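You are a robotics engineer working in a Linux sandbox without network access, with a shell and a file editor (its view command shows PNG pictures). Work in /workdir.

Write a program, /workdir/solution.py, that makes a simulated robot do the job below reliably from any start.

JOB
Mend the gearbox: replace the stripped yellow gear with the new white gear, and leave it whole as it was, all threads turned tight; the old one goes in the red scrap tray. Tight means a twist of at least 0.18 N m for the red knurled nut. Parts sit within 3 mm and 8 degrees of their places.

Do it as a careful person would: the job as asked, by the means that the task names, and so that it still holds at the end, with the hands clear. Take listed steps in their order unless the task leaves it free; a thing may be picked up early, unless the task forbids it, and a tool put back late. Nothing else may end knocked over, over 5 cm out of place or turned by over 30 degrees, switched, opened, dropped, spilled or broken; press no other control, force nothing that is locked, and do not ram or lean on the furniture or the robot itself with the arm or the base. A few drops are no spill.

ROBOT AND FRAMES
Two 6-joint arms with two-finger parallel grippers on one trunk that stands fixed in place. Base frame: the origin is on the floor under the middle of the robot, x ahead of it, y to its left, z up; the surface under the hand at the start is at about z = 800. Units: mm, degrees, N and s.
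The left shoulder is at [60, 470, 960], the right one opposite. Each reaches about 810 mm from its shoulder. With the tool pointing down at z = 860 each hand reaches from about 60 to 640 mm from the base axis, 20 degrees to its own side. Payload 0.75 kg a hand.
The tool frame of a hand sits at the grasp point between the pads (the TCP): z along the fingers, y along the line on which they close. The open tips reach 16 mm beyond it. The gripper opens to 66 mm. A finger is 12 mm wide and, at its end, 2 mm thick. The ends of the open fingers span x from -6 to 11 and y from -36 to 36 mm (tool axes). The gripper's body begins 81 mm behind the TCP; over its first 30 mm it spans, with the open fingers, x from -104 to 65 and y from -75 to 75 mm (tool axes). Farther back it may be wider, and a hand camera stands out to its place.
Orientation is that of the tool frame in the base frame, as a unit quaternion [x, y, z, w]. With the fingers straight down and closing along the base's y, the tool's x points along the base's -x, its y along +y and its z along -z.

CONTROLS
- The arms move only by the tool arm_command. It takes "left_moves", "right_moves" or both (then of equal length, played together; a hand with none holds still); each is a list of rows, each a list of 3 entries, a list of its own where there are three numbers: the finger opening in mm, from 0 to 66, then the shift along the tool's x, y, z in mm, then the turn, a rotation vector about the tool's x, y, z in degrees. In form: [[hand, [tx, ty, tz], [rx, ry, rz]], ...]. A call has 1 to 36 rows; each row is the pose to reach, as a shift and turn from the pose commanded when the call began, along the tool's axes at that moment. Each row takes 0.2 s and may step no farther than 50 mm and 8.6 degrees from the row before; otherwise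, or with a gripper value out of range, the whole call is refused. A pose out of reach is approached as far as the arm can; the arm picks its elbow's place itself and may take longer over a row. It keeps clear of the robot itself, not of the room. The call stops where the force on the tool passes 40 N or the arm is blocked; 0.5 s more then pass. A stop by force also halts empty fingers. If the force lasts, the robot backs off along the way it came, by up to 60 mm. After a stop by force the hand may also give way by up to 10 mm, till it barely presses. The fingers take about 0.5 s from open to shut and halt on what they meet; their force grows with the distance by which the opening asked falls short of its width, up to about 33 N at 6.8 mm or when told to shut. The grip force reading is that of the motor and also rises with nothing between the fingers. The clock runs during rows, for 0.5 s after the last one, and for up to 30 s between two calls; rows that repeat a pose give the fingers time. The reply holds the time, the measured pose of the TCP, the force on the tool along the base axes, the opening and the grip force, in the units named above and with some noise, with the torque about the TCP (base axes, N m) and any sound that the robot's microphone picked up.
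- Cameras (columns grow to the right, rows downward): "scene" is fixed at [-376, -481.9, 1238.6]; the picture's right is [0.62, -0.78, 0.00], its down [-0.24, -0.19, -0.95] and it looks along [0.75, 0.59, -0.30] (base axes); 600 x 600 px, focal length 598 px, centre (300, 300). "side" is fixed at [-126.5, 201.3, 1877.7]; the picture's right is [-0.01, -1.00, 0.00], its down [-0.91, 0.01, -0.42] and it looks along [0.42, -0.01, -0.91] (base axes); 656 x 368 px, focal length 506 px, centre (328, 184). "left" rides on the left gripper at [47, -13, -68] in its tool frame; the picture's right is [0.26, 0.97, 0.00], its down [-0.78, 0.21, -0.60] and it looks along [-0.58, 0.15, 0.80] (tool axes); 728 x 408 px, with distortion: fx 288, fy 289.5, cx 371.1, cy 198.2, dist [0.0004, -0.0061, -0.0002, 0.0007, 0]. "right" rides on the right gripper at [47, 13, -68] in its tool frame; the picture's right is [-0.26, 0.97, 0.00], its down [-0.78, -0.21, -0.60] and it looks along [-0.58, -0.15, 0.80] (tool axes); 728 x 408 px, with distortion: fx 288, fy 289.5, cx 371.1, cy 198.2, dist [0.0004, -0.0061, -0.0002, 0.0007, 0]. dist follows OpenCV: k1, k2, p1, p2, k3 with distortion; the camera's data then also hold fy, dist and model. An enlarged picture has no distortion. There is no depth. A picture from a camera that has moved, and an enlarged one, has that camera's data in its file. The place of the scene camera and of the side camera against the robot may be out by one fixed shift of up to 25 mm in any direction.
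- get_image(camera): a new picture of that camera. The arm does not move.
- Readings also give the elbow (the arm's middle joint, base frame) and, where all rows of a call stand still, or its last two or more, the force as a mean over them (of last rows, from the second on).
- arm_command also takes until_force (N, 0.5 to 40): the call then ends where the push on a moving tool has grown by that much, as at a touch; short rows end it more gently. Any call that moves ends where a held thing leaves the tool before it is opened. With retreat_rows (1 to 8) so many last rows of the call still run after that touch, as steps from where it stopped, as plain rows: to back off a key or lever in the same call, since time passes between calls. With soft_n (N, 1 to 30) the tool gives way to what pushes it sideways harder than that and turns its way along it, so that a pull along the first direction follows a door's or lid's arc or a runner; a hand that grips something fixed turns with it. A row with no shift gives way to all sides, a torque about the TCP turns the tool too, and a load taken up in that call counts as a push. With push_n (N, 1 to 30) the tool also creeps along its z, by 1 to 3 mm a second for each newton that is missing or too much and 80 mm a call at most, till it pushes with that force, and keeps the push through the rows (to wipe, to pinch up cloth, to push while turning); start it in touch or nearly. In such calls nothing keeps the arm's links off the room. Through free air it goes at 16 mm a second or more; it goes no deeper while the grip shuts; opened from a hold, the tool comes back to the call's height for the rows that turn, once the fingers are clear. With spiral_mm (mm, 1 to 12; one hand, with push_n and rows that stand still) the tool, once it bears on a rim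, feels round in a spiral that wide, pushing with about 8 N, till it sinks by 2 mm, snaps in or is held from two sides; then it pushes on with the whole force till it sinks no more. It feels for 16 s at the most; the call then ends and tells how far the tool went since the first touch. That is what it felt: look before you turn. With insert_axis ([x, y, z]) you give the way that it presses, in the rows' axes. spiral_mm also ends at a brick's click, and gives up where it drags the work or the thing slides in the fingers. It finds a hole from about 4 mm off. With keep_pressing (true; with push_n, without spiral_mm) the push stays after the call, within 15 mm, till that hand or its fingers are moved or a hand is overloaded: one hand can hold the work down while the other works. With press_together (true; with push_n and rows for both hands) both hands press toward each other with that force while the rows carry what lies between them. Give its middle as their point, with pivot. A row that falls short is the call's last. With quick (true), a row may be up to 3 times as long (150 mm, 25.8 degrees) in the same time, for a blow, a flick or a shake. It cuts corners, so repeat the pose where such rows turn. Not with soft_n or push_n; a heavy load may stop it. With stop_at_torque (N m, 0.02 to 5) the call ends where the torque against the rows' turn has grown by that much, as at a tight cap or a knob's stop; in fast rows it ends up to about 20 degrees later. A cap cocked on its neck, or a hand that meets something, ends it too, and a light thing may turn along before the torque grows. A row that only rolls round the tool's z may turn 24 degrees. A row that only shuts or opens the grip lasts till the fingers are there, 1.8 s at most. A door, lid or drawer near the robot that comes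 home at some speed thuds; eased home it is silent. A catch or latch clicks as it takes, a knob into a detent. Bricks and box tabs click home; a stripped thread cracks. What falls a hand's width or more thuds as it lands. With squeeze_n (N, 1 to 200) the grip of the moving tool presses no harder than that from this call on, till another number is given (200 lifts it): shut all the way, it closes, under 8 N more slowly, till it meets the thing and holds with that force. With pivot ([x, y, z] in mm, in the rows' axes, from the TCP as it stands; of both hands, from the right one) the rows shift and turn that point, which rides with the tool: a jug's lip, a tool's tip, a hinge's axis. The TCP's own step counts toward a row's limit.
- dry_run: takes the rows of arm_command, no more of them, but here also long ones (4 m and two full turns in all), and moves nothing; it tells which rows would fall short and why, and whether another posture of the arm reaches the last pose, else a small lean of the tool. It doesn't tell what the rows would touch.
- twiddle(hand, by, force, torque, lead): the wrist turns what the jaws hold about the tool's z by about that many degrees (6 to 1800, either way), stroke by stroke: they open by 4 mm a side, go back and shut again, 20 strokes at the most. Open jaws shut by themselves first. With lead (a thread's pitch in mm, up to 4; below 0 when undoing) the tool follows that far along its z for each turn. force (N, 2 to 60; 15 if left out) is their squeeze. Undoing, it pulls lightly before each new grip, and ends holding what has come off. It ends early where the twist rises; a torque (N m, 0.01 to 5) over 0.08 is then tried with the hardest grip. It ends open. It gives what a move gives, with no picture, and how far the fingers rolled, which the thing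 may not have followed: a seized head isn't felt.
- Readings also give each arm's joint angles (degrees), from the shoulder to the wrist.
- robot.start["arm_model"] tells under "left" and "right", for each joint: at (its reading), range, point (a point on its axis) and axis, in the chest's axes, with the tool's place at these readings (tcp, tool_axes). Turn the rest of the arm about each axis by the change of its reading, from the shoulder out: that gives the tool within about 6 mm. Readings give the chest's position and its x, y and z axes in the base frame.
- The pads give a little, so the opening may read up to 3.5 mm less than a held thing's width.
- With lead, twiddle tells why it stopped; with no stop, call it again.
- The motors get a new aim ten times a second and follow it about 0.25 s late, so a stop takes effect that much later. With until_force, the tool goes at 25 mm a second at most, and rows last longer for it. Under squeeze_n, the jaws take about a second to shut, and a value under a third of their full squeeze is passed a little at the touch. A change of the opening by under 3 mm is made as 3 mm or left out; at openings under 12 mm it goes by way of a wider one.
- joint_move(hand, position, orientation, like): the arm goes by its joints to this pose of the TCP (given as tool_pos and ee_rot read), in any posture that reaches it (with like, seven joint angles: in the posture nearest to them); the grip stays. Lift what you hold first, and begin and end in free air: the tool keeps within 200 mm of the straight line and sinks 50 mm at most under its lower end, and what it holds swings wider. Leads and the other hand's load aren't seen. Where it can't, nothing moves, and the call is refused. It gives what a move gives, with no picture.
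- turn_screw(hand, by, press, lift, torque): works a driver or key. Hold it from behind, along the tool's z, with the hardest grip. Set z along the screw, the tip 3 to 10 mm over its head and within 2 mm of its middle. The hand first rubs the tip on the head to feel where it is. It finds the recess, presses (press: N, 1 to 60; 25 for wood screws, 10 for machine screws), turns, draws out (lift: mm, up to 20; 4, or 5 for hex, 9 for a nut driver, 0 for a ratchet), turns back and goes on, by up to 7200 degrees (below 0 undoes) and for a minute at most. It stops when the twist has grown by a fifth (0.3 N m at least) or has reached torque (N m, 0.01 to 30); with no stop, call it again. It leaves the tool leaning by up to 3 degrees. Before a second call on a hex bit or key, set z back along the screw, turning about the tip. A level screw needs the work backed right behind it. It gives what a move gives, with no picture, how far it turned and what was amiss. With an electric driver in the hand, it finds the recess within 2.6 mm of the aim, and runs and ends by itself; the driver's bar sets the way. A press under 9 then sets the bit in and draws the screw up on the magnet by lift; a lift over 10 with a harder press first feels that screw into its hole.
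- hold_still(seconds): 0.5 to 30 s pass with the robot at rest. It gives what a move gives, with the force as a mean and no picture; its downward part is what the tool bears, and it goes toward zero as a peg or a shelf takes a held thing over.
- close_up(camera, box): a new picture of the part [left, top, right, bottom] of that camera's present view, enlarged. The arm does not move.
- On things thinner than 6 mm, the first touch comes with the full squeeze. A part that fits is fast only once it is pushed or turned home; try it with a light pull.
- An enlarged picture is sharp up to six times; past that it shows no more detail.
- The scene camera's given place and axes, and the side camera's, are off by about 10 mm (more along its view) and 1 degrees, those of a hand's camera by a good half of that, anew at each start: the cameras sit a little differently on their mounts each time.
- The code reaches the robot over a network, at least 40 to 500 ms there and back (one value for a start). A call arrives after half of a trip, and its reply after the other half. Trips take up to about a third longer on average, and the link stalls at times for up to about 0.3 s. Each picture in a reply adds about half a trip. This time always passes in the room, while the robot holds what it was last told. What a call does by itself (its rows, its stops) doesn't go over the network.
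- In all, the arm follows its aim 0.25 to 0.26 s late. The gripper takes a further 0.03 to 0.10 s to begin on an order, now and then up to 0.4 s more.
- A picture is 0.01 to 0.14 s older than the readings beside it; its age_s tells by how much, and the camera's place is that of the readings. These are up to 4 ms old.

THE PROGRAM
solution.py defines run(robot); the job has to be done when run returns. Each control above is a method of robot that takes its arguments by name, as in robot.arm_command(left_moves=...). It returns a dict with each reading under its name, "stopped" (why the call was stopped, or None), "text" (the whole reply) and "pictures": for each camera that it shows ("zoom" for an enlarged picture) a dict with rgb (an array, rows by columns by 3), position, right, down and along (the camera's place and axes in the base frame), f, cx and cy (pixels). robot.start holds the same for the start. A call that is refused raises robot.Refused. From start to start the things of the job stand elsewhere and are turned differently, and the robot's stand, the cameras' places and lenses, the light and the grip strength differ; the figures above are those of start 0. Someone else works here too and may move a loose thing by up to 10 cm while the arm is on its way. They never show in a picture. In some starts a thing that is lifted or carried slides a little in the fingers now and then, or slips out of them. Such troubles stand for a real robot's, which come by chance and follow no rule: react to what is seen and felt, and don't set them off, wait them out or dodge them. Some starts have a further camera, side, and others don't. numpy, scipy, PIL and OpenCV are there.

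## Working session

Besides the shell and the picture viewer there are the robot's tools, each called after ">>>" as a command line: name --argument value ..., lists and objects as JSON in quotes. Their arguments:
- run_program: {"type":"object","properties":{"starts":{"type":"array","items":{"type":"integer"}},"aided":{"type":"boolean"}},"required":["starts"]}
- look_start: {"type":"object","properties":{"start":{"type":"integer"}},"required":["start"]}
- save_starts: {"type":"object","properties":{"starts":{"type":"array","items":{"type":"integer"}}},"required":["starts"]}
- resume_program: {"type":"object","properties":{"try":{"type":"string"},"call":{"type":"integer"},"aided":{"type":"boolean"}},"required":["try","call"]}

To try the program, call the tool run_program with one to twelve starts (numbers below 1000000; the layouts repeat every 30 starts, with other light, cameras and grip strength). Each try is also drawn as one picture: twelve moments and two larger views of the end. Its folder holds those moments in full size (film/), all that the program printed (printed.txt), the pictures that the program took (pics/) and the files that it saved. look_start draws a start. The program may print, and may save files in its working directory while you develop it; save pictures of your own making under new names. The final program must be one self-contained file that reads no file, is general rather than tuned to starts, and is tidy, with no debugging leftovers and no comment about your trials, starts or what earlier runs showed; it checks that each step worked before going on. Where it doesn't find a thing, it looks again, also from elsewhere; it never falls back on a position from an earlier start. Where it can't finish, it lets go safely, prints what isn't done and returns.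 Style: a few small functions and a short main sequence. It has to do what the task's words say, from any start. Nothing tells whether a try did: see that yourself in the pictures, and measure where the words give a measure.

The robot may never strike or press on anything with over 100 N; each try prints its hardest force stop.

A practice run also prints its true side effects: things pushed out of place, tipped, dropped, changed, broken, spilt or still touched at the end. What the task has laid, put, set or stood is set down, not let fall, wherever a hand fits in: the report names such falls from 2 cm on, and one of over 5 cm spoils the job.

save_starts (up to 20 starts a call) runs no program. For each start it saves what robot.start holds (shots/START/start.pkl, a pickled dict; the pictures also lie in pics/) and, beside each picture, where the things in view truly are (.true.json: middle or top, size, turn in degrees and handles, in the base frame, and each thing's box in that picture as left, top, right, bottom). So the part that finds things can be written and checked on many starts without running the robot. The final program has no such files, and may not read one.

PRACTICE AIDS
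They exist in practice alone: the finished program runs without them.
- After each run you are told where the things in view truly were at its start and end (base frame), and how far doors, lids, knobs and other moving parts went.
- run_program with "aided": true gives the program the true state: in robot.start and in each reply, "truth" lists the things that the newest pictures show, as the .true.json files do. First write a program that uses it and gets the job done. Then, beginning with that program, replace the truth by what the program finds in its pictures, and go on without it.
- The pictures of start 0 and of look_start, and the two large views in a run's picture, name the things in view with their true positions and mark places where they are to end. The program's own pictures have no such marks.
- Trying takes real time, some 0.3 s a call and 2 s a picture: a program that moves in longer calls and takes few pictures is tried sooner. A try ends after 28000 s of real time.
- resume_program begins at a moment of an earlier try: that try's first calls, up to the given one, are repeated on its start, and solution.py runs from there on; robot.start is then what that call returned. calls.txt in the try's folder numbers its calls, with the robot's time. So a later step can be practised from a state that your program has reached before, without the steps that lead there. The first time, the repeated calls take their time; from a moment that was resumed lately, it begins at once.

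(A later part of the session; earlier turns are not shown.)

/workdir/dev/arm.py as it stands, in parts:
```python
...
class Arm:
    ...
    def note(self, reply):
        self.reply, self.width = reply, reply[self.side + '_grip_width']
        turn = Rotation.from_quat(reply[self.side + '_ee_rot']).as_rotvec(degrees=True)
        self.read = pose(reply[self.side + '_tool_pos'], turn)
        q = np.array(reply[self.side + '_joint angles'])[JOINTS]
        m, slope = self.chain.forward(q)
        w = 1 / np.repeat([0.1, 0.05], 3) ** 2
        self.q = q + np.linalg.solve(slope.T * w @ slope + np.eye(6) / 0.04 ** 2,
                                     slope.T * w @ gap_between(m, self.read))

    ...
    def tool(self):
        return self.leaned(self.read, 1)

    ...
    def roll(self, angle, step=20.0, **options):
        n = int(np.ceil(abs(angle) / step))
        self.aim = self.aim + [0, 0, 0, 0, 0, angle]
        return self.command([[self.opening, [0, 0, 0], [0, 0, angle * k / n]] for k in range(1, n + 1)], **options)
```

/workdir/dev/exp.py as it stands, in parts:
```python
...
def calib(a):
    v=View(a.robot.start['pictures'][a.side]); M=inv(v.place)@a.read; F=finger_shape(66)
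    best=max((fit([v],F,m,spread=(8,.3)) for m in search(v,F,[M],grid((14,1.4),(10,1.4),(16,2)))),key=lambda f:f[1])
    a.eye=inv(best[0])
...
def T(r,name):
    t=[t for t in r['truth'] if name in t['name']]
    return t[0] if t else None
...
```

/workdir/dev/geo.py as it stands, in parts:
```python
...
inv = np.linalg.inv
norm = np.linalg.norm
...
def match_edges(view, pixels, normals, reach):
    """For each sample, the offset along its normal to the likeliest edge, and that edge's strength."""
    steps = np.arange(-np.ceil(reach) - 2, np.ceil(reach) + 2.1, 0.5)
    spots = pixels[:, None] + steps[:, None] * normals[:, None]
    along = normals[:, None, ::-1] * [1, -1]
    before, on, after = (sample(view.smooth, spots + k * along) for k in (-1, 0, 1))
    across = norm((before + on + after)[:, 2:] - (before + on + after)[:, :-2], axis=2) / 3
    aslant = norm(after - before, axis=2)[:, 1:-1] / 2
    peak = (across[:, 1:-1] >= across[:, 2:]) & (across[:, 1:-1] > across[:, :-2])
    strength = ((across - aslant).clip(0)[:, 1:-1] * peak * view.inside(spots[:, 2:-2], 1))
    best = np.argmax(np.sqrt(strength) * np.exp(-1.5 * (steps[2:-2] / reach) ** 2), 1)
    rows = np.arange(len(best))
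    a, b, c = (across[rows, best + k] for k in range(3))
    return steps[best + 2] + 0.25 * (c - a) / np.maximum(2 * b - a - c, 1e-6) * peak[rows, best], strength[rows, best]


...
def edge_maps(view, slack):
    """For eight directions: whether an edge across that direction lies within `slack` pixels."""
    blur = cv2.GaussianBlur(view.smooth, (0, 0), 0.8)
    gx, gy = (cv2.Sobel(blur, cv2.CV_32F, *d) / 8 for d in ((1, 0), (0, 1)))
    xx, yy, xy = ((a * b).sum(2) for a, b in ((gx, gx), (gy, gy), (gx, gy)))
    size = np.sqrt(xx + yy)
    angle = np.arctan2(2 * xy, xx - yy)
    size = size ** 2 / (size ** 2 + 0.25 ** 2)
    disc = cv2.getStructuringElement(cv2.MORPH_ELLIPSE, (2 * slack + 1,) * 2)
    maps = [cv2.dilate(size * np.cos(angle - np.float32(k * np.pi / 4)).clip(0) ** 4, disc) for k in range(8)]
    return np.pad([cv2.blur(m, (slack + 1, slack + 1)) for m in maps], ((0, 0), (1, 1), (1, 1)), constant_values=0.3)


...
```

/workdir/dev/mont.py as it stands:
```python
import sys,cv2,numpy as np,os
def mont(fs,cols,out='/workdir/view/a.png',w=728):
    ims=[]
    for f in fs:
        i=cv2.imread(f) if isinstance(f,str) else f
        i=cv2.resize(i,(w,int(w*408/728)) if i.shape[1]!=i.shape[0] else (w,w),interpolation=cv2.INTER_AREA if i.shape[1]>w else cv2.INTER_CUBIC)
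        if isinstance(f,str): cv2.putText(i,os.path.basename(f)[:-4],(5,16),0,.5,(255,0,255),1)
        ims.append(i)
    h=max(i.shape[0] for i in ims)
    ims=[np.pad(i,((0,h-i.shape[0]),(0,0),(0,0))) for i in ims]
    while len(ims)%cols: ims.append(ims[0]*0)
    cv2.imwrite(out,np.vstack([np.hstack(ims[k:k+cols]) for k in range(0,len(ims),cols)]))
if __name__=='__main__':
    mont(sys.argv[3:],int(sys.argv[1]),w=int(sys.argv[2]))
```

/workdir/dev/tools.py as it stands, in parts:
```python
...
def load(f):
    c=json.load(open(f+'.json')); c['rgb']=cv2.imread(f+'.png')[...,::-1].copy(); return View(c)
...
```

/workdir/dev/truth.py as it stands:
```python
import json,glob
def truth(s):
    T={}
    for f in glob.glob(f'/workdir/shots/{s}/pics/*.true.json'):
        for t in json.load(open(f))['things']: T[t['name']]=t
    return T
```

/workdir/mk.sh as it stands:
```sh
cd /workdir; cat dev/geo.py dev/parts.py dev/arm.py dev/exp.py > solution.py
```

View /workdir/view/a.png

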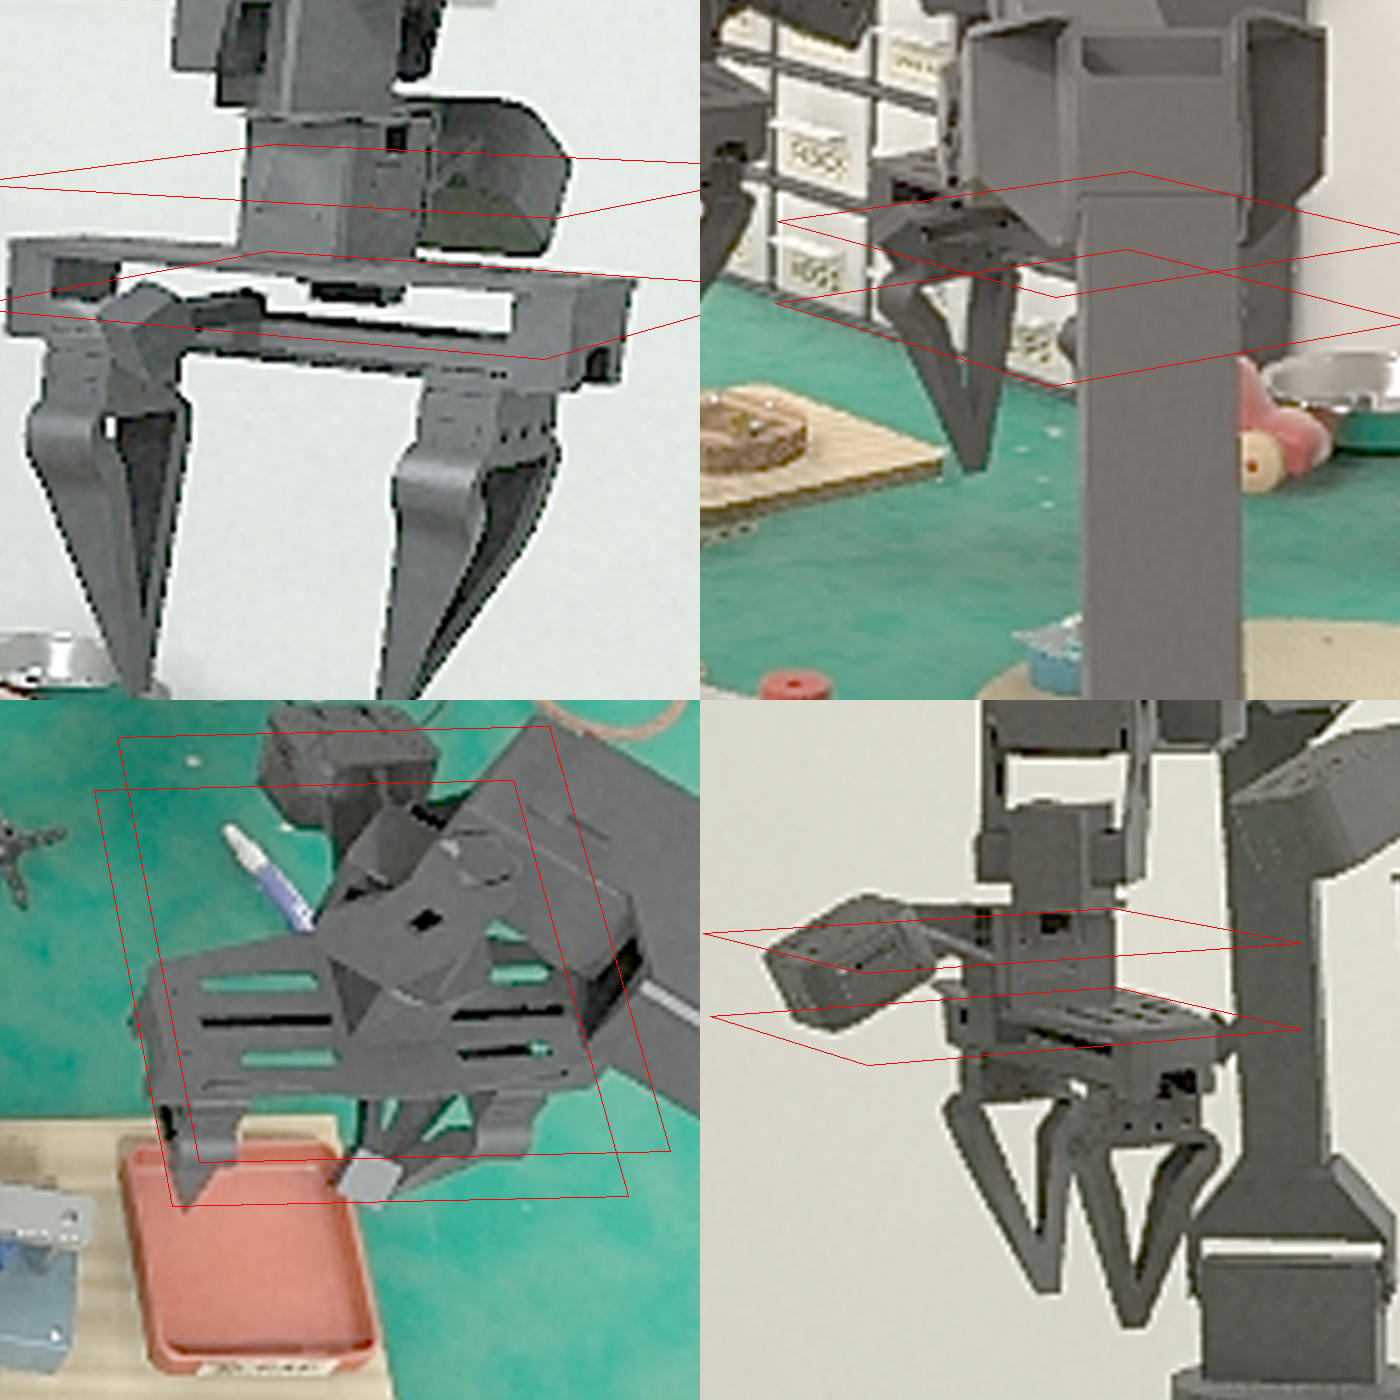

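```bash
cd /workdir && ls runs/016*/pics | head -8; mkdir -p old src && cp -r dev old/
cat > src/a_geo.py <<'E'
"""Mend the gearbox: take it apart, scrap the yellow gear, fit the white one and build it up again.

Things are found by colour and then measured by fitting their edges in the hand cameras' pictures.
Units are mm and degrees; poses are 4 x 4 matrices in the base frame.
"""
from collections import namedtuple

import cv2
import numpy as np
from numpy.linalg import inv, norm
from scipy.spatial import ConvexHull
from scipy.spatial.transform import Rotation


class Missing(Exception):
    """The named thing is not where it was thought to be."""


class Stuck(Exception):
    """The job cannot go on."""


# ---------------------------------------------------------------- poses

def pose(shift=(0, 0, 0), turn=(0, 0, 0)):
    m = np.eye(4)
    m[:3, :3], m[:3, 3] = Rotation.from_rotvec(turn, degrees=True).as_matrix(), shift
    return m


def flat(x, y, z, yaw=0.0):
    return pose((x, y, z), (0, 0, yaw))


def up(height):
    return pose((0, 0, height))


def spin(yaw):
    return pose(turn=(0, 0, yaw))


def from_axes(axes, shift):
    return pose(shift, Rotation.from_matrix(np.transpose(axes)).as_rotvec(degrees=True))


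def turn_of(m):
    return Rotation.from_matrix(m[:3, :3]).as_rotvec(degrees=True)


def yaw_of(m):
    return np.degrees(np.arctan2(m[1, 0], m[0, 0]))


def tilt_of(m):
    return np.degrees(np.arccos(np.clip(m[2, 2], -1, 1)))


def gap_between(a, b):
    """Shift and turn that take pose a to pose b."""
    return np.r_[b[:3, 3] - a[:3, 3], turn_of(b @ inv(a))]


def wrap(angle, period=360.0):
    return (angle + period / 2) % period - period / 2


def apply(m, points):
    return np.asarray(points, float) @ m[:3, :3].T + m[:3, 3]


def unit(v):
    return v / (norm(v, axis=-1, keepdims=True) + 1e-9)


def circle(radius, z, x=0.0, y=0.0, n=24):
    a = np.arange(n) * 2 * np.pi / n
    return np.c_[x + radius * np.cos(a), y + radius * np.sin(a), np.full(n, z)]


def lattice(xs, ys, zs):
    return np.stack(np.meshgrid(xs, ys, zs, indexing='ij'), -1).reshape(-1, 3).astype(float)


def span(half, step):
    return np.arange(-(half // step), half // step + 1) * step


# ---------------------------------------------------------------- shapes

class Shape:
    """Edge samples to look for, and convex solids that hide what lies behind them."""

    def __init__(self, *solids):
        self.edges = np.zeros((0, 9))       # point, tangent, outward radius of a rounded edge
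        self.solids, self.planes = [], []
        for points in solids:
            self.solid(points)

    def line(self, a, b, bulge=(0, 0, 0), step=2.0):
        a, b = np.array(a, float), np.array(b, float)
        n = max(1, round(norm(b - a) / step))
        points = a + (np.arange(n)[:, None] + 0.5) / n * (b - a)
        self.edges = np.r_[self.edges, np.c_[points, np.tile(np.r_[unit(b - a), bulge], (n, 1))]]

    def loop(self, points, step=2.0):
        for a, b in zip(points, np.roll(points, -1, 0)):
            self.line(a, b, step=step)

    def solid(self, points):
        self.solids.append(points)
        self.planes.append(np.unique(ConvexHull(points).equations.round(5), axis=0))

    def drum(self, radius, z0, z1, x=0.0):
        self.solid(np.r_[circle(radius, z0, x, n=16), circle(radius, z1, x, n=16)])

    def rod(self, radius, z0, z1, x=0.0):
        for side in (1, -1):
            self.line((x, 0, z0), (x, 0, z1), (0, 0, side * radius), 1.5)
        self.drum(radius, z0, z1, x)

    def add(self, other, place):
        points, tangents, bulge = np.split(other.edges, 3, 1)
        turn = place[:3, :3].T
        self.edges = np.r_[self.edges, np.c_[apply(place, points), tangents @ turn, bulge @ turn]]
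        for points in other.solids:
            self.solid(apply(place, points))
        return self

    def outline(self, eye):
        """The edge points and tangents that show from the eye; a rounded edge does only as a silhouette."""
        points, tangents, bulge = np.split(self.edges, 3, 1)
        side = np.cross(tangents, unit(points - eye))
        radius = norm(bulge, axis=1)
        facing = np.sum((unit(side) + tangents) * unit(bulge), 1)
        shows = (norm(side, axis=1) > 0.25) & ((radius == 0) | (np.abs(facing) > 0.72))
        points = points + unit(side) * (np.sign(facing) * radius)[:, None]
        for planes in self.planes:
            start = points @ planes[:, :3].T + planes[:, 3] + 0.35
            rate = (eye - points) @ planes[:, :3].T
            t = -start / np.where(np.abs(rate) < 1e-9, 1e-9, rate)
            shows &= np.where(rate < 0, t, 0).max(1).clip(0) >= np.where(rate >= 0, t, 1).min(1).clip(None, 1)
        return points[shows], tangents[shows]

    def clearance(self, points):
        return min((points @ planes[:, :3].T + planes[:, 3]).max(1).min() for planes in self.planes)
E
cat > src/b_parts.py <<'E'


# ---------------------------------------------------------------- what the things look like

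def finger_edges(opening):
    s = Shape()
    for k in (1, -1):
        for a, b, step in (((8, -0.1, 15.55), (-1.26, -0.1, 15.55), 0.8), ((-1.26, -0.1, 15.55), (-17.42, 4.32, -30), 1.6),
                           ((8.7, 2.13, 15), (14.84, 14.96, -15), 1.6)):
            s.line(*(np.array([a, b]) + [0, opening / 2, 0]) * [1, k, 1], step=step)
    return s


def finger_solids(opening):
    finger = np.r_[lattice((-1.3, 8.7), (0, 2), 15.5), lattice((-12, 15), (3, 15), -15),
                   lattice((-20, 20), (5, 26), -38), lattice((-26, 27), (6, 32), -62)]
    return [(finger + [0, opening / 2, 0]) * [1, k, 1] for k in (1, -1)]


def hand_shape(opening):
    return Shape(*finger_solids(opening), lattice((-35, 35), (-76, 76), (-200, -76)),
                 lattice((-104, 0), (-30, 30), (-200, -81)), lattice((25, 65), (-28, 28), (-200, -55)))


def housing_shape():
    s = Shape(np.r_[lattice((-82, 82), (-37, 37), 33), lattice((-85, 85), (-37, 37), (2, 30)),
                    lattice((-82, 82), (-40, 40), (2, 30))])
    for k in (1, -1):
        s.line((-80, 37 * k, 30), (80, 37 * k, 30), (0, 2.12 * k, 2.12))
        s.line((82 * k, -35, 30), (82 * k, 35, 30), (2.12 * k, 0, 2.12))
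        s.rod(6, 35, 71, 68 * k)
        s.loop(circle(5.9, 71.3, 68 * k), 3)
        for j in (1, -1):
            s.loop(circle(3, 33.6, 77 * k, 32 * j, 16))
            s.line((82 * k, 37 * j, 8), (82 * k, 37 * j, 28), (2.12 * k, 2.12 * j, 0))
    for x, z0, z1 in ((-68, 72, 80.5), (-30, 54, 79.5), (0, 45, 90), (30, 54, 80.5), (68, 72, 80.5)):
        s.rod(3, z0, z1 - 1.2, x)
        s.loop(circle(2.1, z1, x, n=12))
    s.rod(5, 35, 43, 0)
    s.rod(5, 35, 52, 30)
    return s


def box_shape(x, y, z):
    s = Shape(lattice((-x, x), (-y, y), (0, z)))
    for level in (0, z):
        s.loop([(x, y, level), (-x, y, level), (-x, -y, level), (x, -y, level)])
    return s


def bar_shape():
    s = box_shape(79, 11, 9)
    for x in (-68, -30, 0, 30, 68):
        s.loop(circle(3.7, 9, x, n=16))
    return s


def cogs(n, root, tip, root_width, tip_width, z):
    r = np.array([root, tip, tip, root])
    a = np.arange(n)[:, None] * 2 * np.pi / n + np.array([-root_width, -tip_width, tip_width, root_width]) / r / 2
    return np.stack([r * np.cos(a), r * np.sin(a), np.full(a.shape, z)], -1).reshape(-1, 3)


def nut_shape():
    s = Shape()
    for z in (4, 16):
        s.loop(cogs(24, 13, 13.5, 2.63, 0.9, z))
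    s.loop(circle(3.3, 16))
    s.drum(13.3, 4, 16)
    return s


def gear_shape(top):
    s = Shape()
    for z in (0, 8):
        s.loop(cogs(36, 21.25, 23.75, 2.7, 1.17, z), 1.5)
    s.loop(top, 1.5)
    s.loop(circle(3.3, 18))
    s.drum(23.3, 0, 7.9)
    s.drum(7.3, 8, 17.9)
    return s


DOWN = pose(turn=(0, 180, 0))


def grips(height, leans=(0,), yaws=(0,), pad=3.0):
    """Tool poses in a part's frame that put the pads on its sides."""
    return [spin(yaw) @ pose((0, 0, height - 12), (0, lean, 0)) @ DOWN @ pose((-pad, 0, -12))
            for lean in leans for yaw in yaws]


# size: half length, half width and the height at which the outline is widest; pitch: the angle between teeth;
# width: what the grip reads on it; seat and tips: its place on the housing and the heights of what goes through it
Kind = namedtuple('Kind', 'shape colour size pitch width grips seat tips', defaults=[None] * 5)
PINION_GEAR, HUB_GEAR = gear_shape(cogs(12, 6.22, 8.72, 2.35, 1.24, 18)), gear_shape(circle(6.95, 18))
GEAR_SIZE, GEAR_GRIPS = (23, 23, 7), grips(16.5, span(20, 5))
KINDS = {
    'board': Kind(None, 'wood', (300, 100, 0)),
    'housing': Kind(housing_shape(), 'slate', (85, 40, 24)),
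    'tray': Kind(box_shape(50, 55, 22), 'red', (50, 55, 17)),
    'black': Kind(PINION_GEAR, None, GEAR_SIZE, 30, seat=flat(-30, 0, 35)),
    'yellow': Kind(PINION_GEAR, 'yellow', GEAR_SIZE, 30, 43.5, GEAR_GRIPS, flat(0, 0, 44), (90,)),
    'white': Kind(PINION_GEAR, 'grey', GEAR_SIZE, 30, 43.5, GEAR_GRIPS, flat(0, 0, 44), (90,)),
    'blue': Kind(HUB_GEAR, 'blue', GEAR_SIZE, 10, 43.5, GEAR_GRIPS, flat(30, 0, 53), (80.5,)),
    'bar': Kind(bar_shape(), 'grey', (79, 11, 7), None, 21.4, grips(17, yaws=(0, 180)), flat(0, 0, 72), (90, 80.5)),
    'nut': Kind(nut_shape(), 'red', (13.5, 13.5, 11), 15, 25.5, grips(19.5, pad=0), flat(0, 0, 81), (90,)),
}
BOARD_Z, BOARD_THICKNESS, TRAY_FLOOR = 809.0, 9.0, 4.0
NUT_FREE, NUT_LEAD = 87.3, 1.0      # the nut's height on the housing where its thread begins; its rise in a turn
E
cat > src/c_see.py <<'E'


# ---------------------------------------------------------------- pictures

WOOD = np.array([0.13, -0.32])      # log(red / green) and log(blue / green); the other tints are relative to it
TINTS = {'wood': (0, 0), 'mat': (-1.0, 0.05), 'grey': (-0.135, 0.25), 'slate': (-0.41, 0.36), 'blue': (-0.56, 0.74),
         'yellow': (0.03, -0.36), 'red': (0.6, 0.08)}
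CELL = 2.0
CELLS = np.stack(np.meshgrid(np.arange(130, 670, CELL), np.arange(-700, 700, CELL), indexing='ij'), -1)


class View:
    """One picture with its lens and the camera's pose."""

    def __init__(self, picture, at, wood=WOOD):
        self.at, self.back, self.wood = at, inv(at), wood
        self.focal = np.array([picture['f'], picture.get('fy', picture['f'])])
        self.centre = np.array([picture['cx'], picture['cy']]) - 0.5
        self.dist = np.array(picture.get('dist', np.zeros(5)), float)
        self.rgb = cv2.GaussianBlur(picture['rgb'].astype(np.float32), (0, 0), 0.8)
        self.smooth = np.sqrt(self.rgb + 8)
        self.tint = np.log((self.rgb[..., ::2] + 6) / (self.rgb[..., 1:2] + 6))
        self.size = np.array(self.rgb.shape[1::-1])
        self.clear = np.pad(np.ones(self.size[::-1] - 6, np.uint8), 3)

    def project(self, points):
        points = apply(self.back, points)
        xy = points[..., :2] / np.maximum(points[..., 2:], 1)
        x, y = np.moveaxis(xy.clip(-2, 2), -1, 0)
        k1, k2, p1, p2, k3 = self.dist
        r = x * x + y * y
        gain = r * (k1 + r * (k2 + r * k3))
        bend = np.stack([x * gain + 2 * p1 * x * y + p2 * (r + 2 * x * x),
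                         y * gain + 2 * p2 * x * y + p1 * (r + 2 * y * y)], -1)
        return (xy + bend) * self.focal + self.centre

    def index(self, pixels):
        u, v = np.moveaxis((pixels + 0.5).clip(0, self.size - 1).astype(int), -1, 0)
        return v, u

    def block(self, place, solids):
        """Leave out the part of the picture that some solids cover."""
        for points in solids:
            hull = cv2.convexHull(self.project(apply(place, points)).astype(np.int32))
            cv2.fillConvexPoly(self.clear, hull, 0)
            cv2.polylines(self.clear, [hull], True, 0, 9)
        return self

    def balance(self):
        """The tint of the plywood in this picture."""
        tints, wood = self.tint[self.rgb.max(2) > 90], WOOD
        for width in (0.1, 0.07, 0.05, 0.05, 0.05, 0.05):
            wood = np.average(tints, 0, np.exp(-0.5 * (norm(tints - wood, axis=1) / width) ** 2) + 1e-12)
        return wood

    def colours(self, points):
        """For each colour, which of the points show it."""
        at = self.index(self.project(points))
        nearest = np.argmin([norm(self.tint[at] - self.wood - tint, axis=-1) for tint in TINTS.values()], 0)
        seen = (self.clear[at] > 0) & (self.rgb[at].max(-1) > 40)
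        return {name: seen & (nearest == k) for k, name in enumerate(TINTS)}

    def edges(self, shape, place):
        """The edge points of a shape that show here, their pixels, and the directions across the edge."""
        points, tangents = shape.outline((inv(place) @ self.at)[:3, 3])
        pixels = self.project(apply(place, points))
        along = unit(self.project(apply(place, points + 0.2 * tangents)) - pixels)
        shows = self.clear[self.index(pixels)] > 0
        return points[shows], pixels[shows], along[shows, ::-1] * [1, -1]

    def match(self, pixels, normals, reach):
        """For each sample, the offset along its normal to the likeliest edge, and that edge's strength."""
        steps = span(np.ceil(reach) + 2, 0.5)
        spots = pixels[:, None] + steps[:, None] * normals[:, None]
        along = normals[:, None, ::-1] * [1, -1]
        before, on, after = (cv2.remap(self.smooth, (spots + k * along).astype(np.float32), None, cv2.INTER_LINEAR,
                                       borderMode=cv2.BORDER_REPLICATE) for k in (-1, 0, 1))
        profile = (before + on + after) / 3
        across = norm(profile[:, 2:] - profile[:, :-2], axis=2)
        aslant = norm(after - before, axis=2)[:, 1:-1] / 2
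        peak = (across[:, 1:-1] >= across[:, 2:]) & (across[:, 1:-1] > across[:, :-2])
        strength = (across - aslant).clip(0)[:, 1:-1] * peak * self.clear[self.index(spots[:, 2:-2])]
        best = np.argmax(np.sqrt(strength) * np.exp(-1.5 * (steps[2:-2] / reach) ** 2), 1)
        rows = np.arange(len(best))
        a, b, c = (across[rows, best + k] for k in range(3))
        return steps[best + 2] + 0.25 * (c - a) / np.maximum(2 * b - a - c, 1e-6) * peak[rows, best], strength[rows, best]

    def edge_maps(self, slack):
        """For eight directions: whether an edge across that direction lies within `slack` pixels."""
        blur = cv2.GaussianBlur(self.smooth, (0, 0), 0.8)
        gx, gy = (cv2.Sobel(blur, cv2.CV_32F, *d) / 8 for d in ((1, 0), (0, 1)))
        xx, yy, xy = ((a * b).sum(2) for a, b in ((gx, gx), (gy, gy), (gx, gy)))
        size, angle = (xx + yy) / (xx + yy + 0.25 ** 2), np.arctan2(2 * xy, xx - yy)
        disc = cv2.getStructuringElement(cv2.MORPH_ELLIPSE, (2 * slack + 1,) * 2)
        maps = [cv2.dilate(size * np.cos(angle - np.float32(k * np.pi / 4)).clip(0) ** 4, disc) for k in range(8)]
        return np.where(self.clear, [cv2.blur(m, (slack + 1, slack + 1)) for m in maps], 0.3)


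def search(view, shape, places, shifts, slack=2, keep=6):
    """The few best of all `places` moved by all `shifts`, by the edges under their outline."""
    maps, found = view.edge_maps(slack), []
    for place in places:
        points, _, normals = view.edges(shape, place)
        if len(points) < 20:
            continue
        some = np.linspace(0, len(points) - 1, min(len(points), 200)).astype(int)
        way = np.round(np.arctan2(normals[some, 1], normals[some, 0]) * 8 / np.pi).astype(int) % 8
        pixels = view.project(apply(place, points[some]) + shifts[:, None])
        weight = 1 / np.sqrt(np.bincount(way)[way] + 5)
        score = maps[(way, *view.index(pixels))] @ weight / weight.sum()
        for _ in range(3):
            best = np.argmax(score)
            found.append((score[best], pose(shifts[best]) @ place))
            score[norm(pixels - pixels[best], axis=2).mean(1) < 2 * slack] = -1
    return [place for _, place in sorted(found, key=lambda f: -f[0])[:keep]]


def fit(views, shape, place, spread):
    """Move a shape till its edges lie on the pictures' edges; `spread` tells how far it may shift, tilt and turn.

    Returns the share of its edges that were found, and its place.
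    """
    start, prior = place, np.diag(1 / np.repeat(spread, (3, 2, 1)).astype(float) ** 2)
    for reach in (6, 4, 3, 2, 1.5):
        rows = []
        for view in views:
            points, pixels, normals = view.edges(shape, place)
            if len(points) < 20:
                return 0.0, place
            gap, strength = view.match(pixels, normals, reach)
            moved = [view.project(apply(place @ pose(d[:3], d[3:]), points)) for d in np.eye(6) * 0.01]
            rows.append(np.c_[np.sum((moved - pixels) * normals, 2).T / 0.01, gap, strength / (strength + 0.15)])
        rows = np.concatenate(rows)
        slopes, gaps, weights = rows[:, :6], rows[:, 6], rows[:, 7]
        pull, step = prior @ gap_between(np.eye(4), inv(place) @ start), np.zeros(6)
        for scale in np.geomspace(reach, reach / 3, 6):
            w = weights / (1 + ((gaps - slopes @ step) / scale) ** 2) ** 2 * min(1, 150 / len(rows)) / (2 * scale) ** 2
            step = np.linalg.solve(slopes.T * w @ slopes + prior, slopes.T * w @ gaps + pull)
        place = place @ pose(step[:3], step[3:])
    return np.mean((np.abs(gaps - slopes @ step) < 1.0) & (weights > 0.3)), place


def find(views, shape, places, shifts, spread, slack=2):
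    """The share of edges found and the place of the best fit near any of `places` moved by any of `shifts`."""
    fits = [fit(views, shape, place, spread) for place in search(views[0], shape, places, shifts, slack)]
    return max(fits, key=lambda f: f[0], default=(0.0, places[0]))


def ground_plan(views, z):
    """For each colour, the cells at height z that show it in any view."""
    seen = [view.colours(np.dstack([CELLS, np.full(CELLS.shape[:2], z)])) for view in views]
    return {name: np.any([s[name] for s in seen], 0) for name in TINTS}


def beyond(kind, points):
    """How far points (in a thing's frame) lie outside its footprint."""
    x, y, _ = kind.size
    return norm(points[..., :2], axis=-1) - x if kind.pitch else (np.abs(points[..., :2]) - [x, y]).max(-1)


def colour_spots(views, kind, z, near=None, radius=0.0):
    """Places at height z where a thing's colour fills its footprint and ends there, best first."""
    plan = ground_plan(views, z + kind.size[2])
    own = plan[kind.colour].astype(np.float32)
    ground = (plan['wood'] | plan['mat']) * (1 - own)
    steps = span(np.hypot(*kind.size[:2]) + 16, CELL)
    yaws = [0] if kind.pitch else np.arange(0, 180, 200 / max(kind.size[0], 40))
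    best, turn = np.zeros(own.shape), np.zeros(own.shape)
    for yaw in yaws:
        out = beyond(kind, apply(spin(-yaw), lattice(steps, steps, 0))).reshape(len(steps), -1)
        inner, ring = out < 0, (out > 4) & (out < 14)
        score = (cv2.filter2D(own - 0.5 * ground, -1, inner / inner.sum())
                 + cv2.filter2D(0.3 * ground - own, -1, ring / ring.sum()))
        best, turn = np.maximum(best, score), np.where(score > best, yaw, turn)
    if near is not None:
        best[norm(CELLS - near[:2, 3], axis=2) > radius] = 0
    spots = []
    while best.max() > 0.3 and len(spots) < 3:
        at = np.unravel_index(np.argmax(best), best.shape)
        spots.append((best[at], flat(*CELLS[at], z, turn[at])))
        best[norm(CELLS - CELLS[at], axis=2) < 1.5 * kind.size[0]] = 0
    return spots
E
cat > dev/new.py <<'E'
import sys,json,pickle,glob,os,time
sys.path.insert(0,'/workdir/dev')
from mont import mont
from truth import truth
for _f in sorted(glob.glob('/workdir/src/[a-y]_*.py')): exec(compile(open(_f).read(),_f,'exec'))
np.set_printoptions(suppress=True,linewidth=200,precision=2)
NAMES={'housing':'gearbox housing','tray':'red scrap tray','white':'white gear','blue':'blue gear','black':'black gear','yellow':'stripped yellow gear','bar':'bridge bar','nut':'red knurled nut','board':'plywood work board'}
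PAL={'wood':(90,170,220),'mat':(60,130,0),'grey':(230,230,230),'slate':(160,120,70),'blue':(255,40,0),'yellow':(0,255,255),'red':(0,0,255)}
def paint(plan):
    im=np.zeros(plan['wood'].shape+(3,),np.uint8)
    for k in list(PAL)[::-1]: im[plan[k]]=PAL[k]
    return im[::-1,::-1].copy()
def cam_pose(p): return from_axes([p[k] for k in ('right','down','along')],p['position'])
E
cat > dev/d1.py <<'E'
from new import *
ims=[]
for s in range(30):
    st=pickle.load(open(f'/workdir/shots/{s}/start.pkl','rb')); T=truth(s)
    for side in ('left','right'):
        p=st['pictures'][side]; tool=pose(st[side+'_tool_pos'],Rotation.from_quat(st[side+'_ee_rot']).as_rotvec(degrees=True))
        v=View(p,cam_pose(p)); t0=time.time()
        sh,m=find([v],finger_edges(66),[tool],lattice(span(14,1.4),span(10,1.4),span(16,2))@v.at[:3,:3].T,(8,.3,.3),3)
        v=View(p,tool@inv(m)@v.at,v.balance()).block(tool,finger_solids(66)); o='%2d %s %.2f %s'%(s,side[0],sh,v.wood)
        for n in ('housing','tray','white'):
            sp=colour_spots([v],KINDS[n],809); c=T[NAMES[n]]['centre']
            o+=' |%s '%n[0]+' '.join('%.2f@%d'%(a,norm(b[:2,3]-c[:2])) for a,b in sp)
        if s<16: print(o,'%.1fs'%(time.time()-t0))
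        if s<8: ims.append(paint(ground_plan([v],815)))
    if s==15: break
cv2.imwrite('/workdir/view/a.png',cv2.resize(np.vstack([np.hstack(ims[k:k+2]) for k in range(0,16,2)]),None,fx=.8,fy=.8))
E
python3 dev/d1.py
```

```text
000_left.json
000_left.png
000_right.json
000_right.png
000_scene.json
000_scene.png
000_side.json
000_side.png
 0 l 0.99 [ 0.11 -0.3 ] |h 0.44@3 |t  |w 1.29@4 0.74@389 0.68@347 2.6s
 0 r 0.98 [ 0.13 -0.32] |h 0.61@12 |t 1.28@12 |w 0.76@345 0.59@559 0.59@718 2.7s
 1 l 0.98 [ 0.1  -0.28] |h 0.60@6 |t 1.09@2 |w 1.29@9 0.66@126 0.65@244 2.9s
 1 r 0.97 [ 0.11 -0.31] |h 0.55@5 |t 1.26@9 |w 1.23@18 0.78@244 0.59@454 2.9s
 2 l 0.97 [ 0.12 -0.33] |h 0.41@13 |t  |w 0.93@7 0.83@299 0.72@370 2.6s
 2 r 0.99 [ 0.12 -0.3 ] |h 0.59@24 |t 1.25@22 |w 0.84@279 0.78@121 0.73@156 2.6s
 3 l 0.88 [ 0.08 -0.3 ] |h 0.57@12 |t 0.66@20 |w 1.30@9 0.67@297 0.65@170 2.7s
 3 r 0.97 [ 0.11 -0.32] |h 0.50@31 |t 1.18@36 |w 0.88@954 0.81@102 0.69@664 2.6s
 4 l 0.99 [ 0.1  -0.29] |h  |t  |w 1.27@26 0.61@329 0.60@220 2.7s
 4 r 0.98 [ 0.1  -0.29] |h 0.38@7 |t 1.23@23 |w 1.28@24 0.61@241 0.59@488 2.6s
 5 l 0.99 [ 0.16 -0.33] |h  |t  |w 1.30@13 0.77@306 0.65@328 2.6s
 5 r 0.94 [ 0.16 -0.34] |h  |t 1.22@12 |w 0.67@227 0.37@193 2.6s
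 6 l 1.00 [ 0.02 -0.05] |h  |t  |w  2.6s
 6 r 0.98 [ 0.15 -0.3 ] |h 0.35@13 |t 1.25@9 |w 0.59@303 0.54@263 2.6s
 7 l 0.98 [ 0.12 -0.33] |h 0.50@29 |t 0.85@39 |w 0.77@328 0.74@176 0.71@286 2.7s
 7 r 0.99 [ 0.14 -0.33] |h 0.63@21 |t 1.28@19 |w 0.64@229 0.62@205 0.59@506 2.5s
 8 l 0.98 [ 0.15 -0.33] |h  |t  |w 1.29@14 0.80@274 0.66@123 2.7s
 8 r 0.98 [ 0.12 -0.31] |h 0.52@12 |t 1.28@16 |w 0.73@19 0.68@86 0.60@506 2.8s
 9 l 0.90 [ 0.17 -0.39] |h 0.37@43 0.34@319 |t 0.54@33 |w 1.30@26 0.62@334 0.60@397 2.6s
 9 r 0.99 [ 0.16 -0.38] |h 0.47@13 |t 1.28@10 |w 0.79@262 0.61@588 0.55@379 2.8s
10 l 0.95 [ 0.15 -0.35] |h 0.59@20 |t 1.09@29 |w 1.30@26 0.79@196 0.64@175 2.7s
10 r 0.97 [ 0.18 -0.37] |h  |t 1.25@9 |w 0.59@752 0.59@526 0.57@562 2.7s
11 l 0.95 [ 0.14 -0.33] |h 0.40@18 |t 0.33@9 |w 1.29@19 0.82@275 0.59@179 2.8s
11 r 0.95 [ 0.07 -0.28] |h 0.46@7 |t 1.21@31 |w 1.30@5 0.81@337 0.73@293 2.9s
12 l 0.98 [ 0.15 -0.3 ] |h 0.48@22 |t 0.30@19 |w 1.30@18 0.84@284 0.73@275 2.6s
12 r 1.00 [ 0.13 -0.27] |h  |t 1.02@7 |w  2.6s
13 l 0.95 [ 0.08 -0.3 ] |h 0.63@16 |t 1.01@16 |w 0.80@334 0.72@17 0.66@124 2.7s
13 r 0.98 [ 0.15 -0.35] |h 0.35@6 |t 1.24@6 |w 0.71@127 0.71@125 0.54@880 2.7s
14 l 0.98 [ 0.15 -0.36] |h 0.55@6 |t 0.85@10 |w 1.29@2 0.82@228 0.70@293 2.7s
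14 r 1.00 [ 0.09 -0.33] |h 0.56@20 |t 1.27@15 |w 1.29@31 0.79@266 0.74@133 2.6s
15 l 0.94 [ 0.13 -0.32] |h  |t  |w 1.29@33 0.74@180 0.65@567 2.9s
15 r 0.99 [ 0.21 -0.38] |h  |t 1.26@13 |w 0.67@7 0.37@99 2.6s
```

View /workdir/view/a.png

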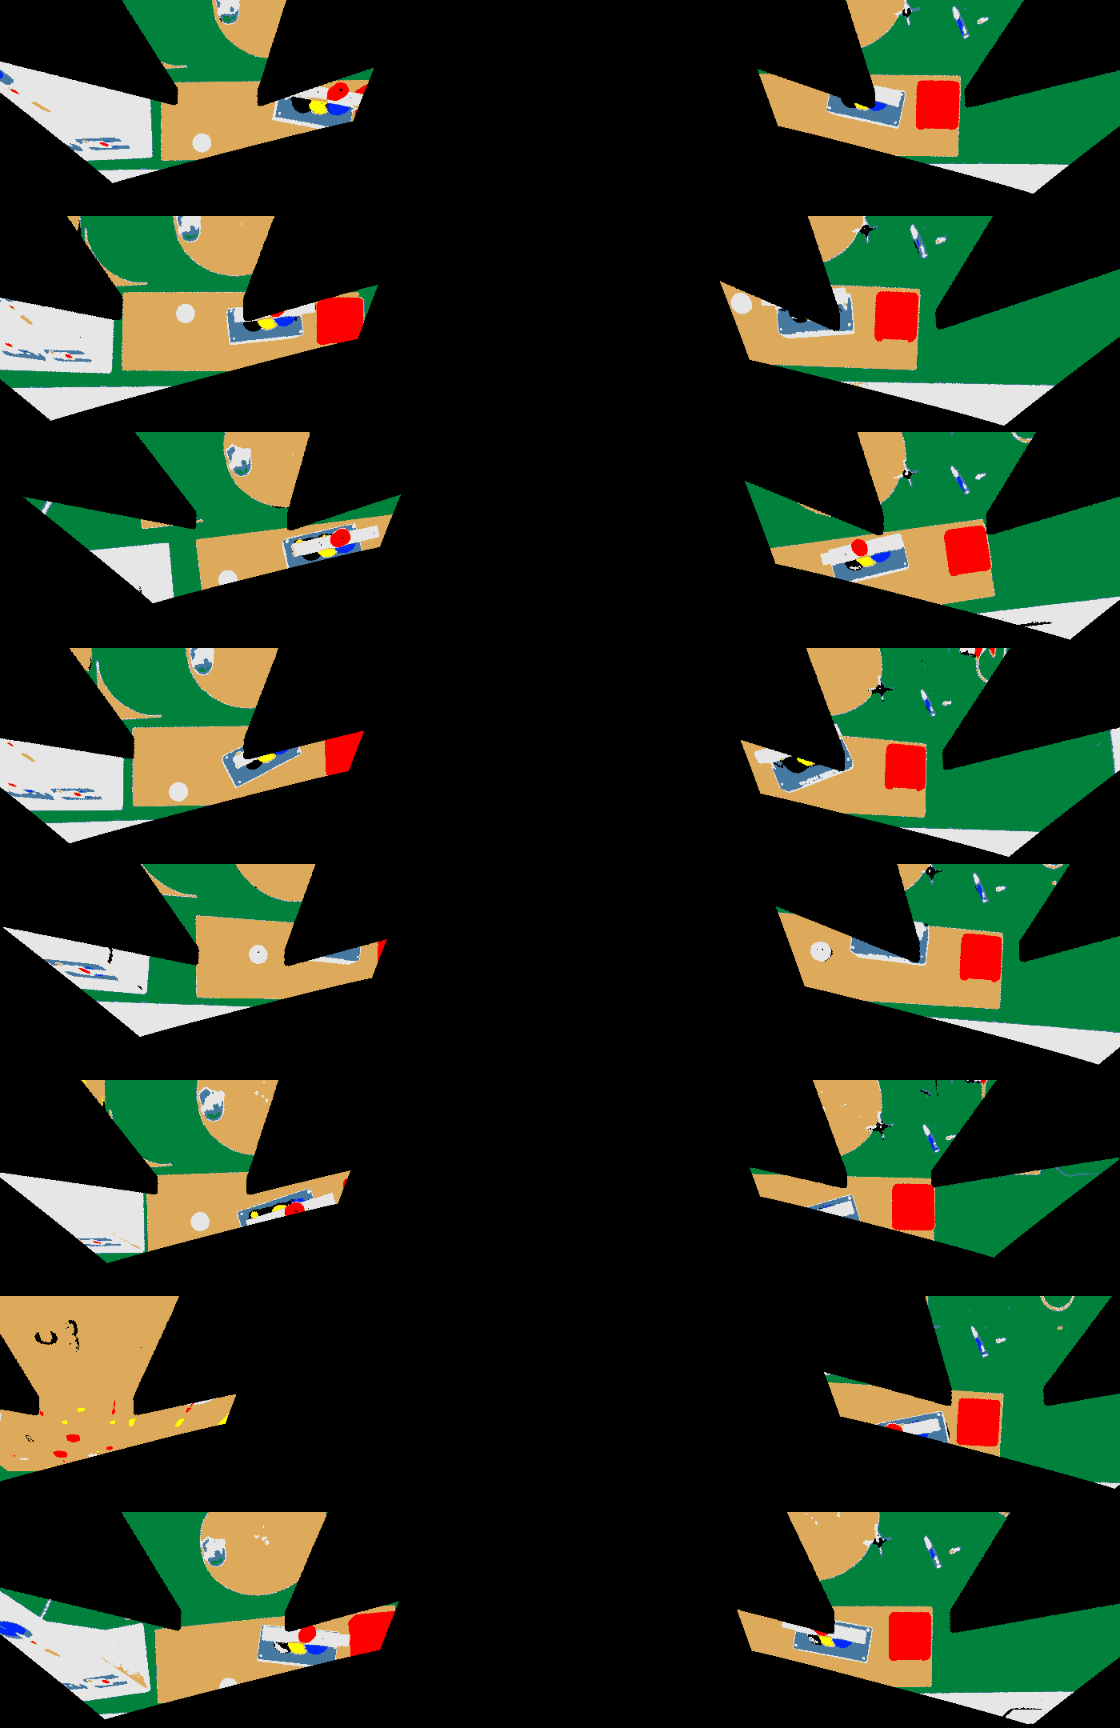

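```bash
cd /workdir && cat > dev/d2.py <<'E'
from new import *
for s in range(30):
    st=pickle.load(open(f'/workdir/shots/{s}/start.pkl','rb')); T=truth(s)
    L=[(n,t['centre'],t['size'],t['yaw']) for n,t in T.items() if 'leaf' in n or 'sheet' in n or 'manual' in n or 'instr' in n]
    print(s,np.int32(st['left_tool_pos']),np.int32(st['right_tool_pos']),'j5 %d %d'%(st['left_joint angles'][6],st['right_joint angles'][6]),np.int32(T[NAMES['board']]['centre'][:2]),L)
mont([f'/workdir/shots/6/pics/'+f for f in sorted(os.listdir('/workdir/shots/6/pics')) if f.endswith('png') and 'right' not in f],2,w=600)
E
python3 dev/d2.py
```

```text
0 [ 331  123 1031] [ 315 -160 1055] j5 51 50 [372   1] []
1 [ 295  196 1128] [ 276  -82 1059] j5 49 60 [387  99] []
2 [ 349   44 1030] [ 294 -196 1101] j5 55 49 [330 -97] []
3 [ 302  183 1092] [ 270 -100 1055] j5 49 59 [382  61] []
4 [ 347   61 1030] [ 315 -274 1099] j5 54 37 [ 426 -118] []
5 [ 320  150 1032] [ 340  -89 1030] j5 50 53 [339  51] []
6 [ 298  469 1068] [ 318 -345 1074] j5 0 25 [ 331 -110] [('gearbox leaflet', [334.0, 492.0, 933.0], [420.0, 193.0, 265.0], -92.0)]
7 [ 274   91 1084] [ 266 -112 1097] j5 60 59 [320  54] []
8 [ 332  122 1031] [ 308 -171 1095] j5 51 49 [376 -31] []
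9 [ 268  110 1089] [ 318 -152 1032] j5 59 50 [389  39] []
10 [ 308  173 1115] [ 270 -102 1063] j5 49 59 [383  57] []
11 [ 274   91 1065] [ 257 -132 1108] j5 60 59 [389 -21] []
12 [ 281   68 1075] [ 343 -239 1088] j5 60 39 [323 -27] []
13 [ 272  227 1138] [ 347  -49 1030] j5 48 55 [337 159] []
14 [ 286   42 1066] [ 295 -195 1114] j5 61 49 [334   6] []
15 [ 328  259 1114] [ 344  -75 1030] j5 37 53 [342 140] []
16 [ 284   56 1052] [ 299 -187 1095] j5 61 49 [385   0] []
17 [ 277   83 1057] [ 313 -163 1032] j5 60 50 [335 -18] []
18 [ 266  115 1074] [ 337 -101 1030] j5 59 52 [391  61] []
19 [ 314  162 1071] [ 327 -131 1031] j5 50 51 [388  54] []
20 [ 335  111 1031] [ 321 -146 1061] j5 52 50 [380  49] []
21 [ 352   23 1029] [ 316 -274 1128] j5 56 37 [335 -89] []
22 [ 339   96 1031] [ 315 -160 1032] j5 52 50 [374 -29] []
23 [ 288  206 1136] [ 336 -106 1031] j5 49 52 [321  83] []
24 [ 276   86 1058] [ 327 -260 1124] j5 60 37 [428  -4] []
25 [ 329  128 1053] [ 326 -133 1031] j5 51 51 [384   9] []
26 [ 324  141 1031] [ 343  -81 1031] j5 50 53 [324  46] []
27 [ 333  115 1030] [ 305 -178 1113] j5 52 49 [381  -8] []
28 [ 271  101 1089] [ 337 -101 1031] j5 59 52 [330  83] []
29 [ 277   84 1052] [ 375 -254 1062] j5 60 34 [338  34] []
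```

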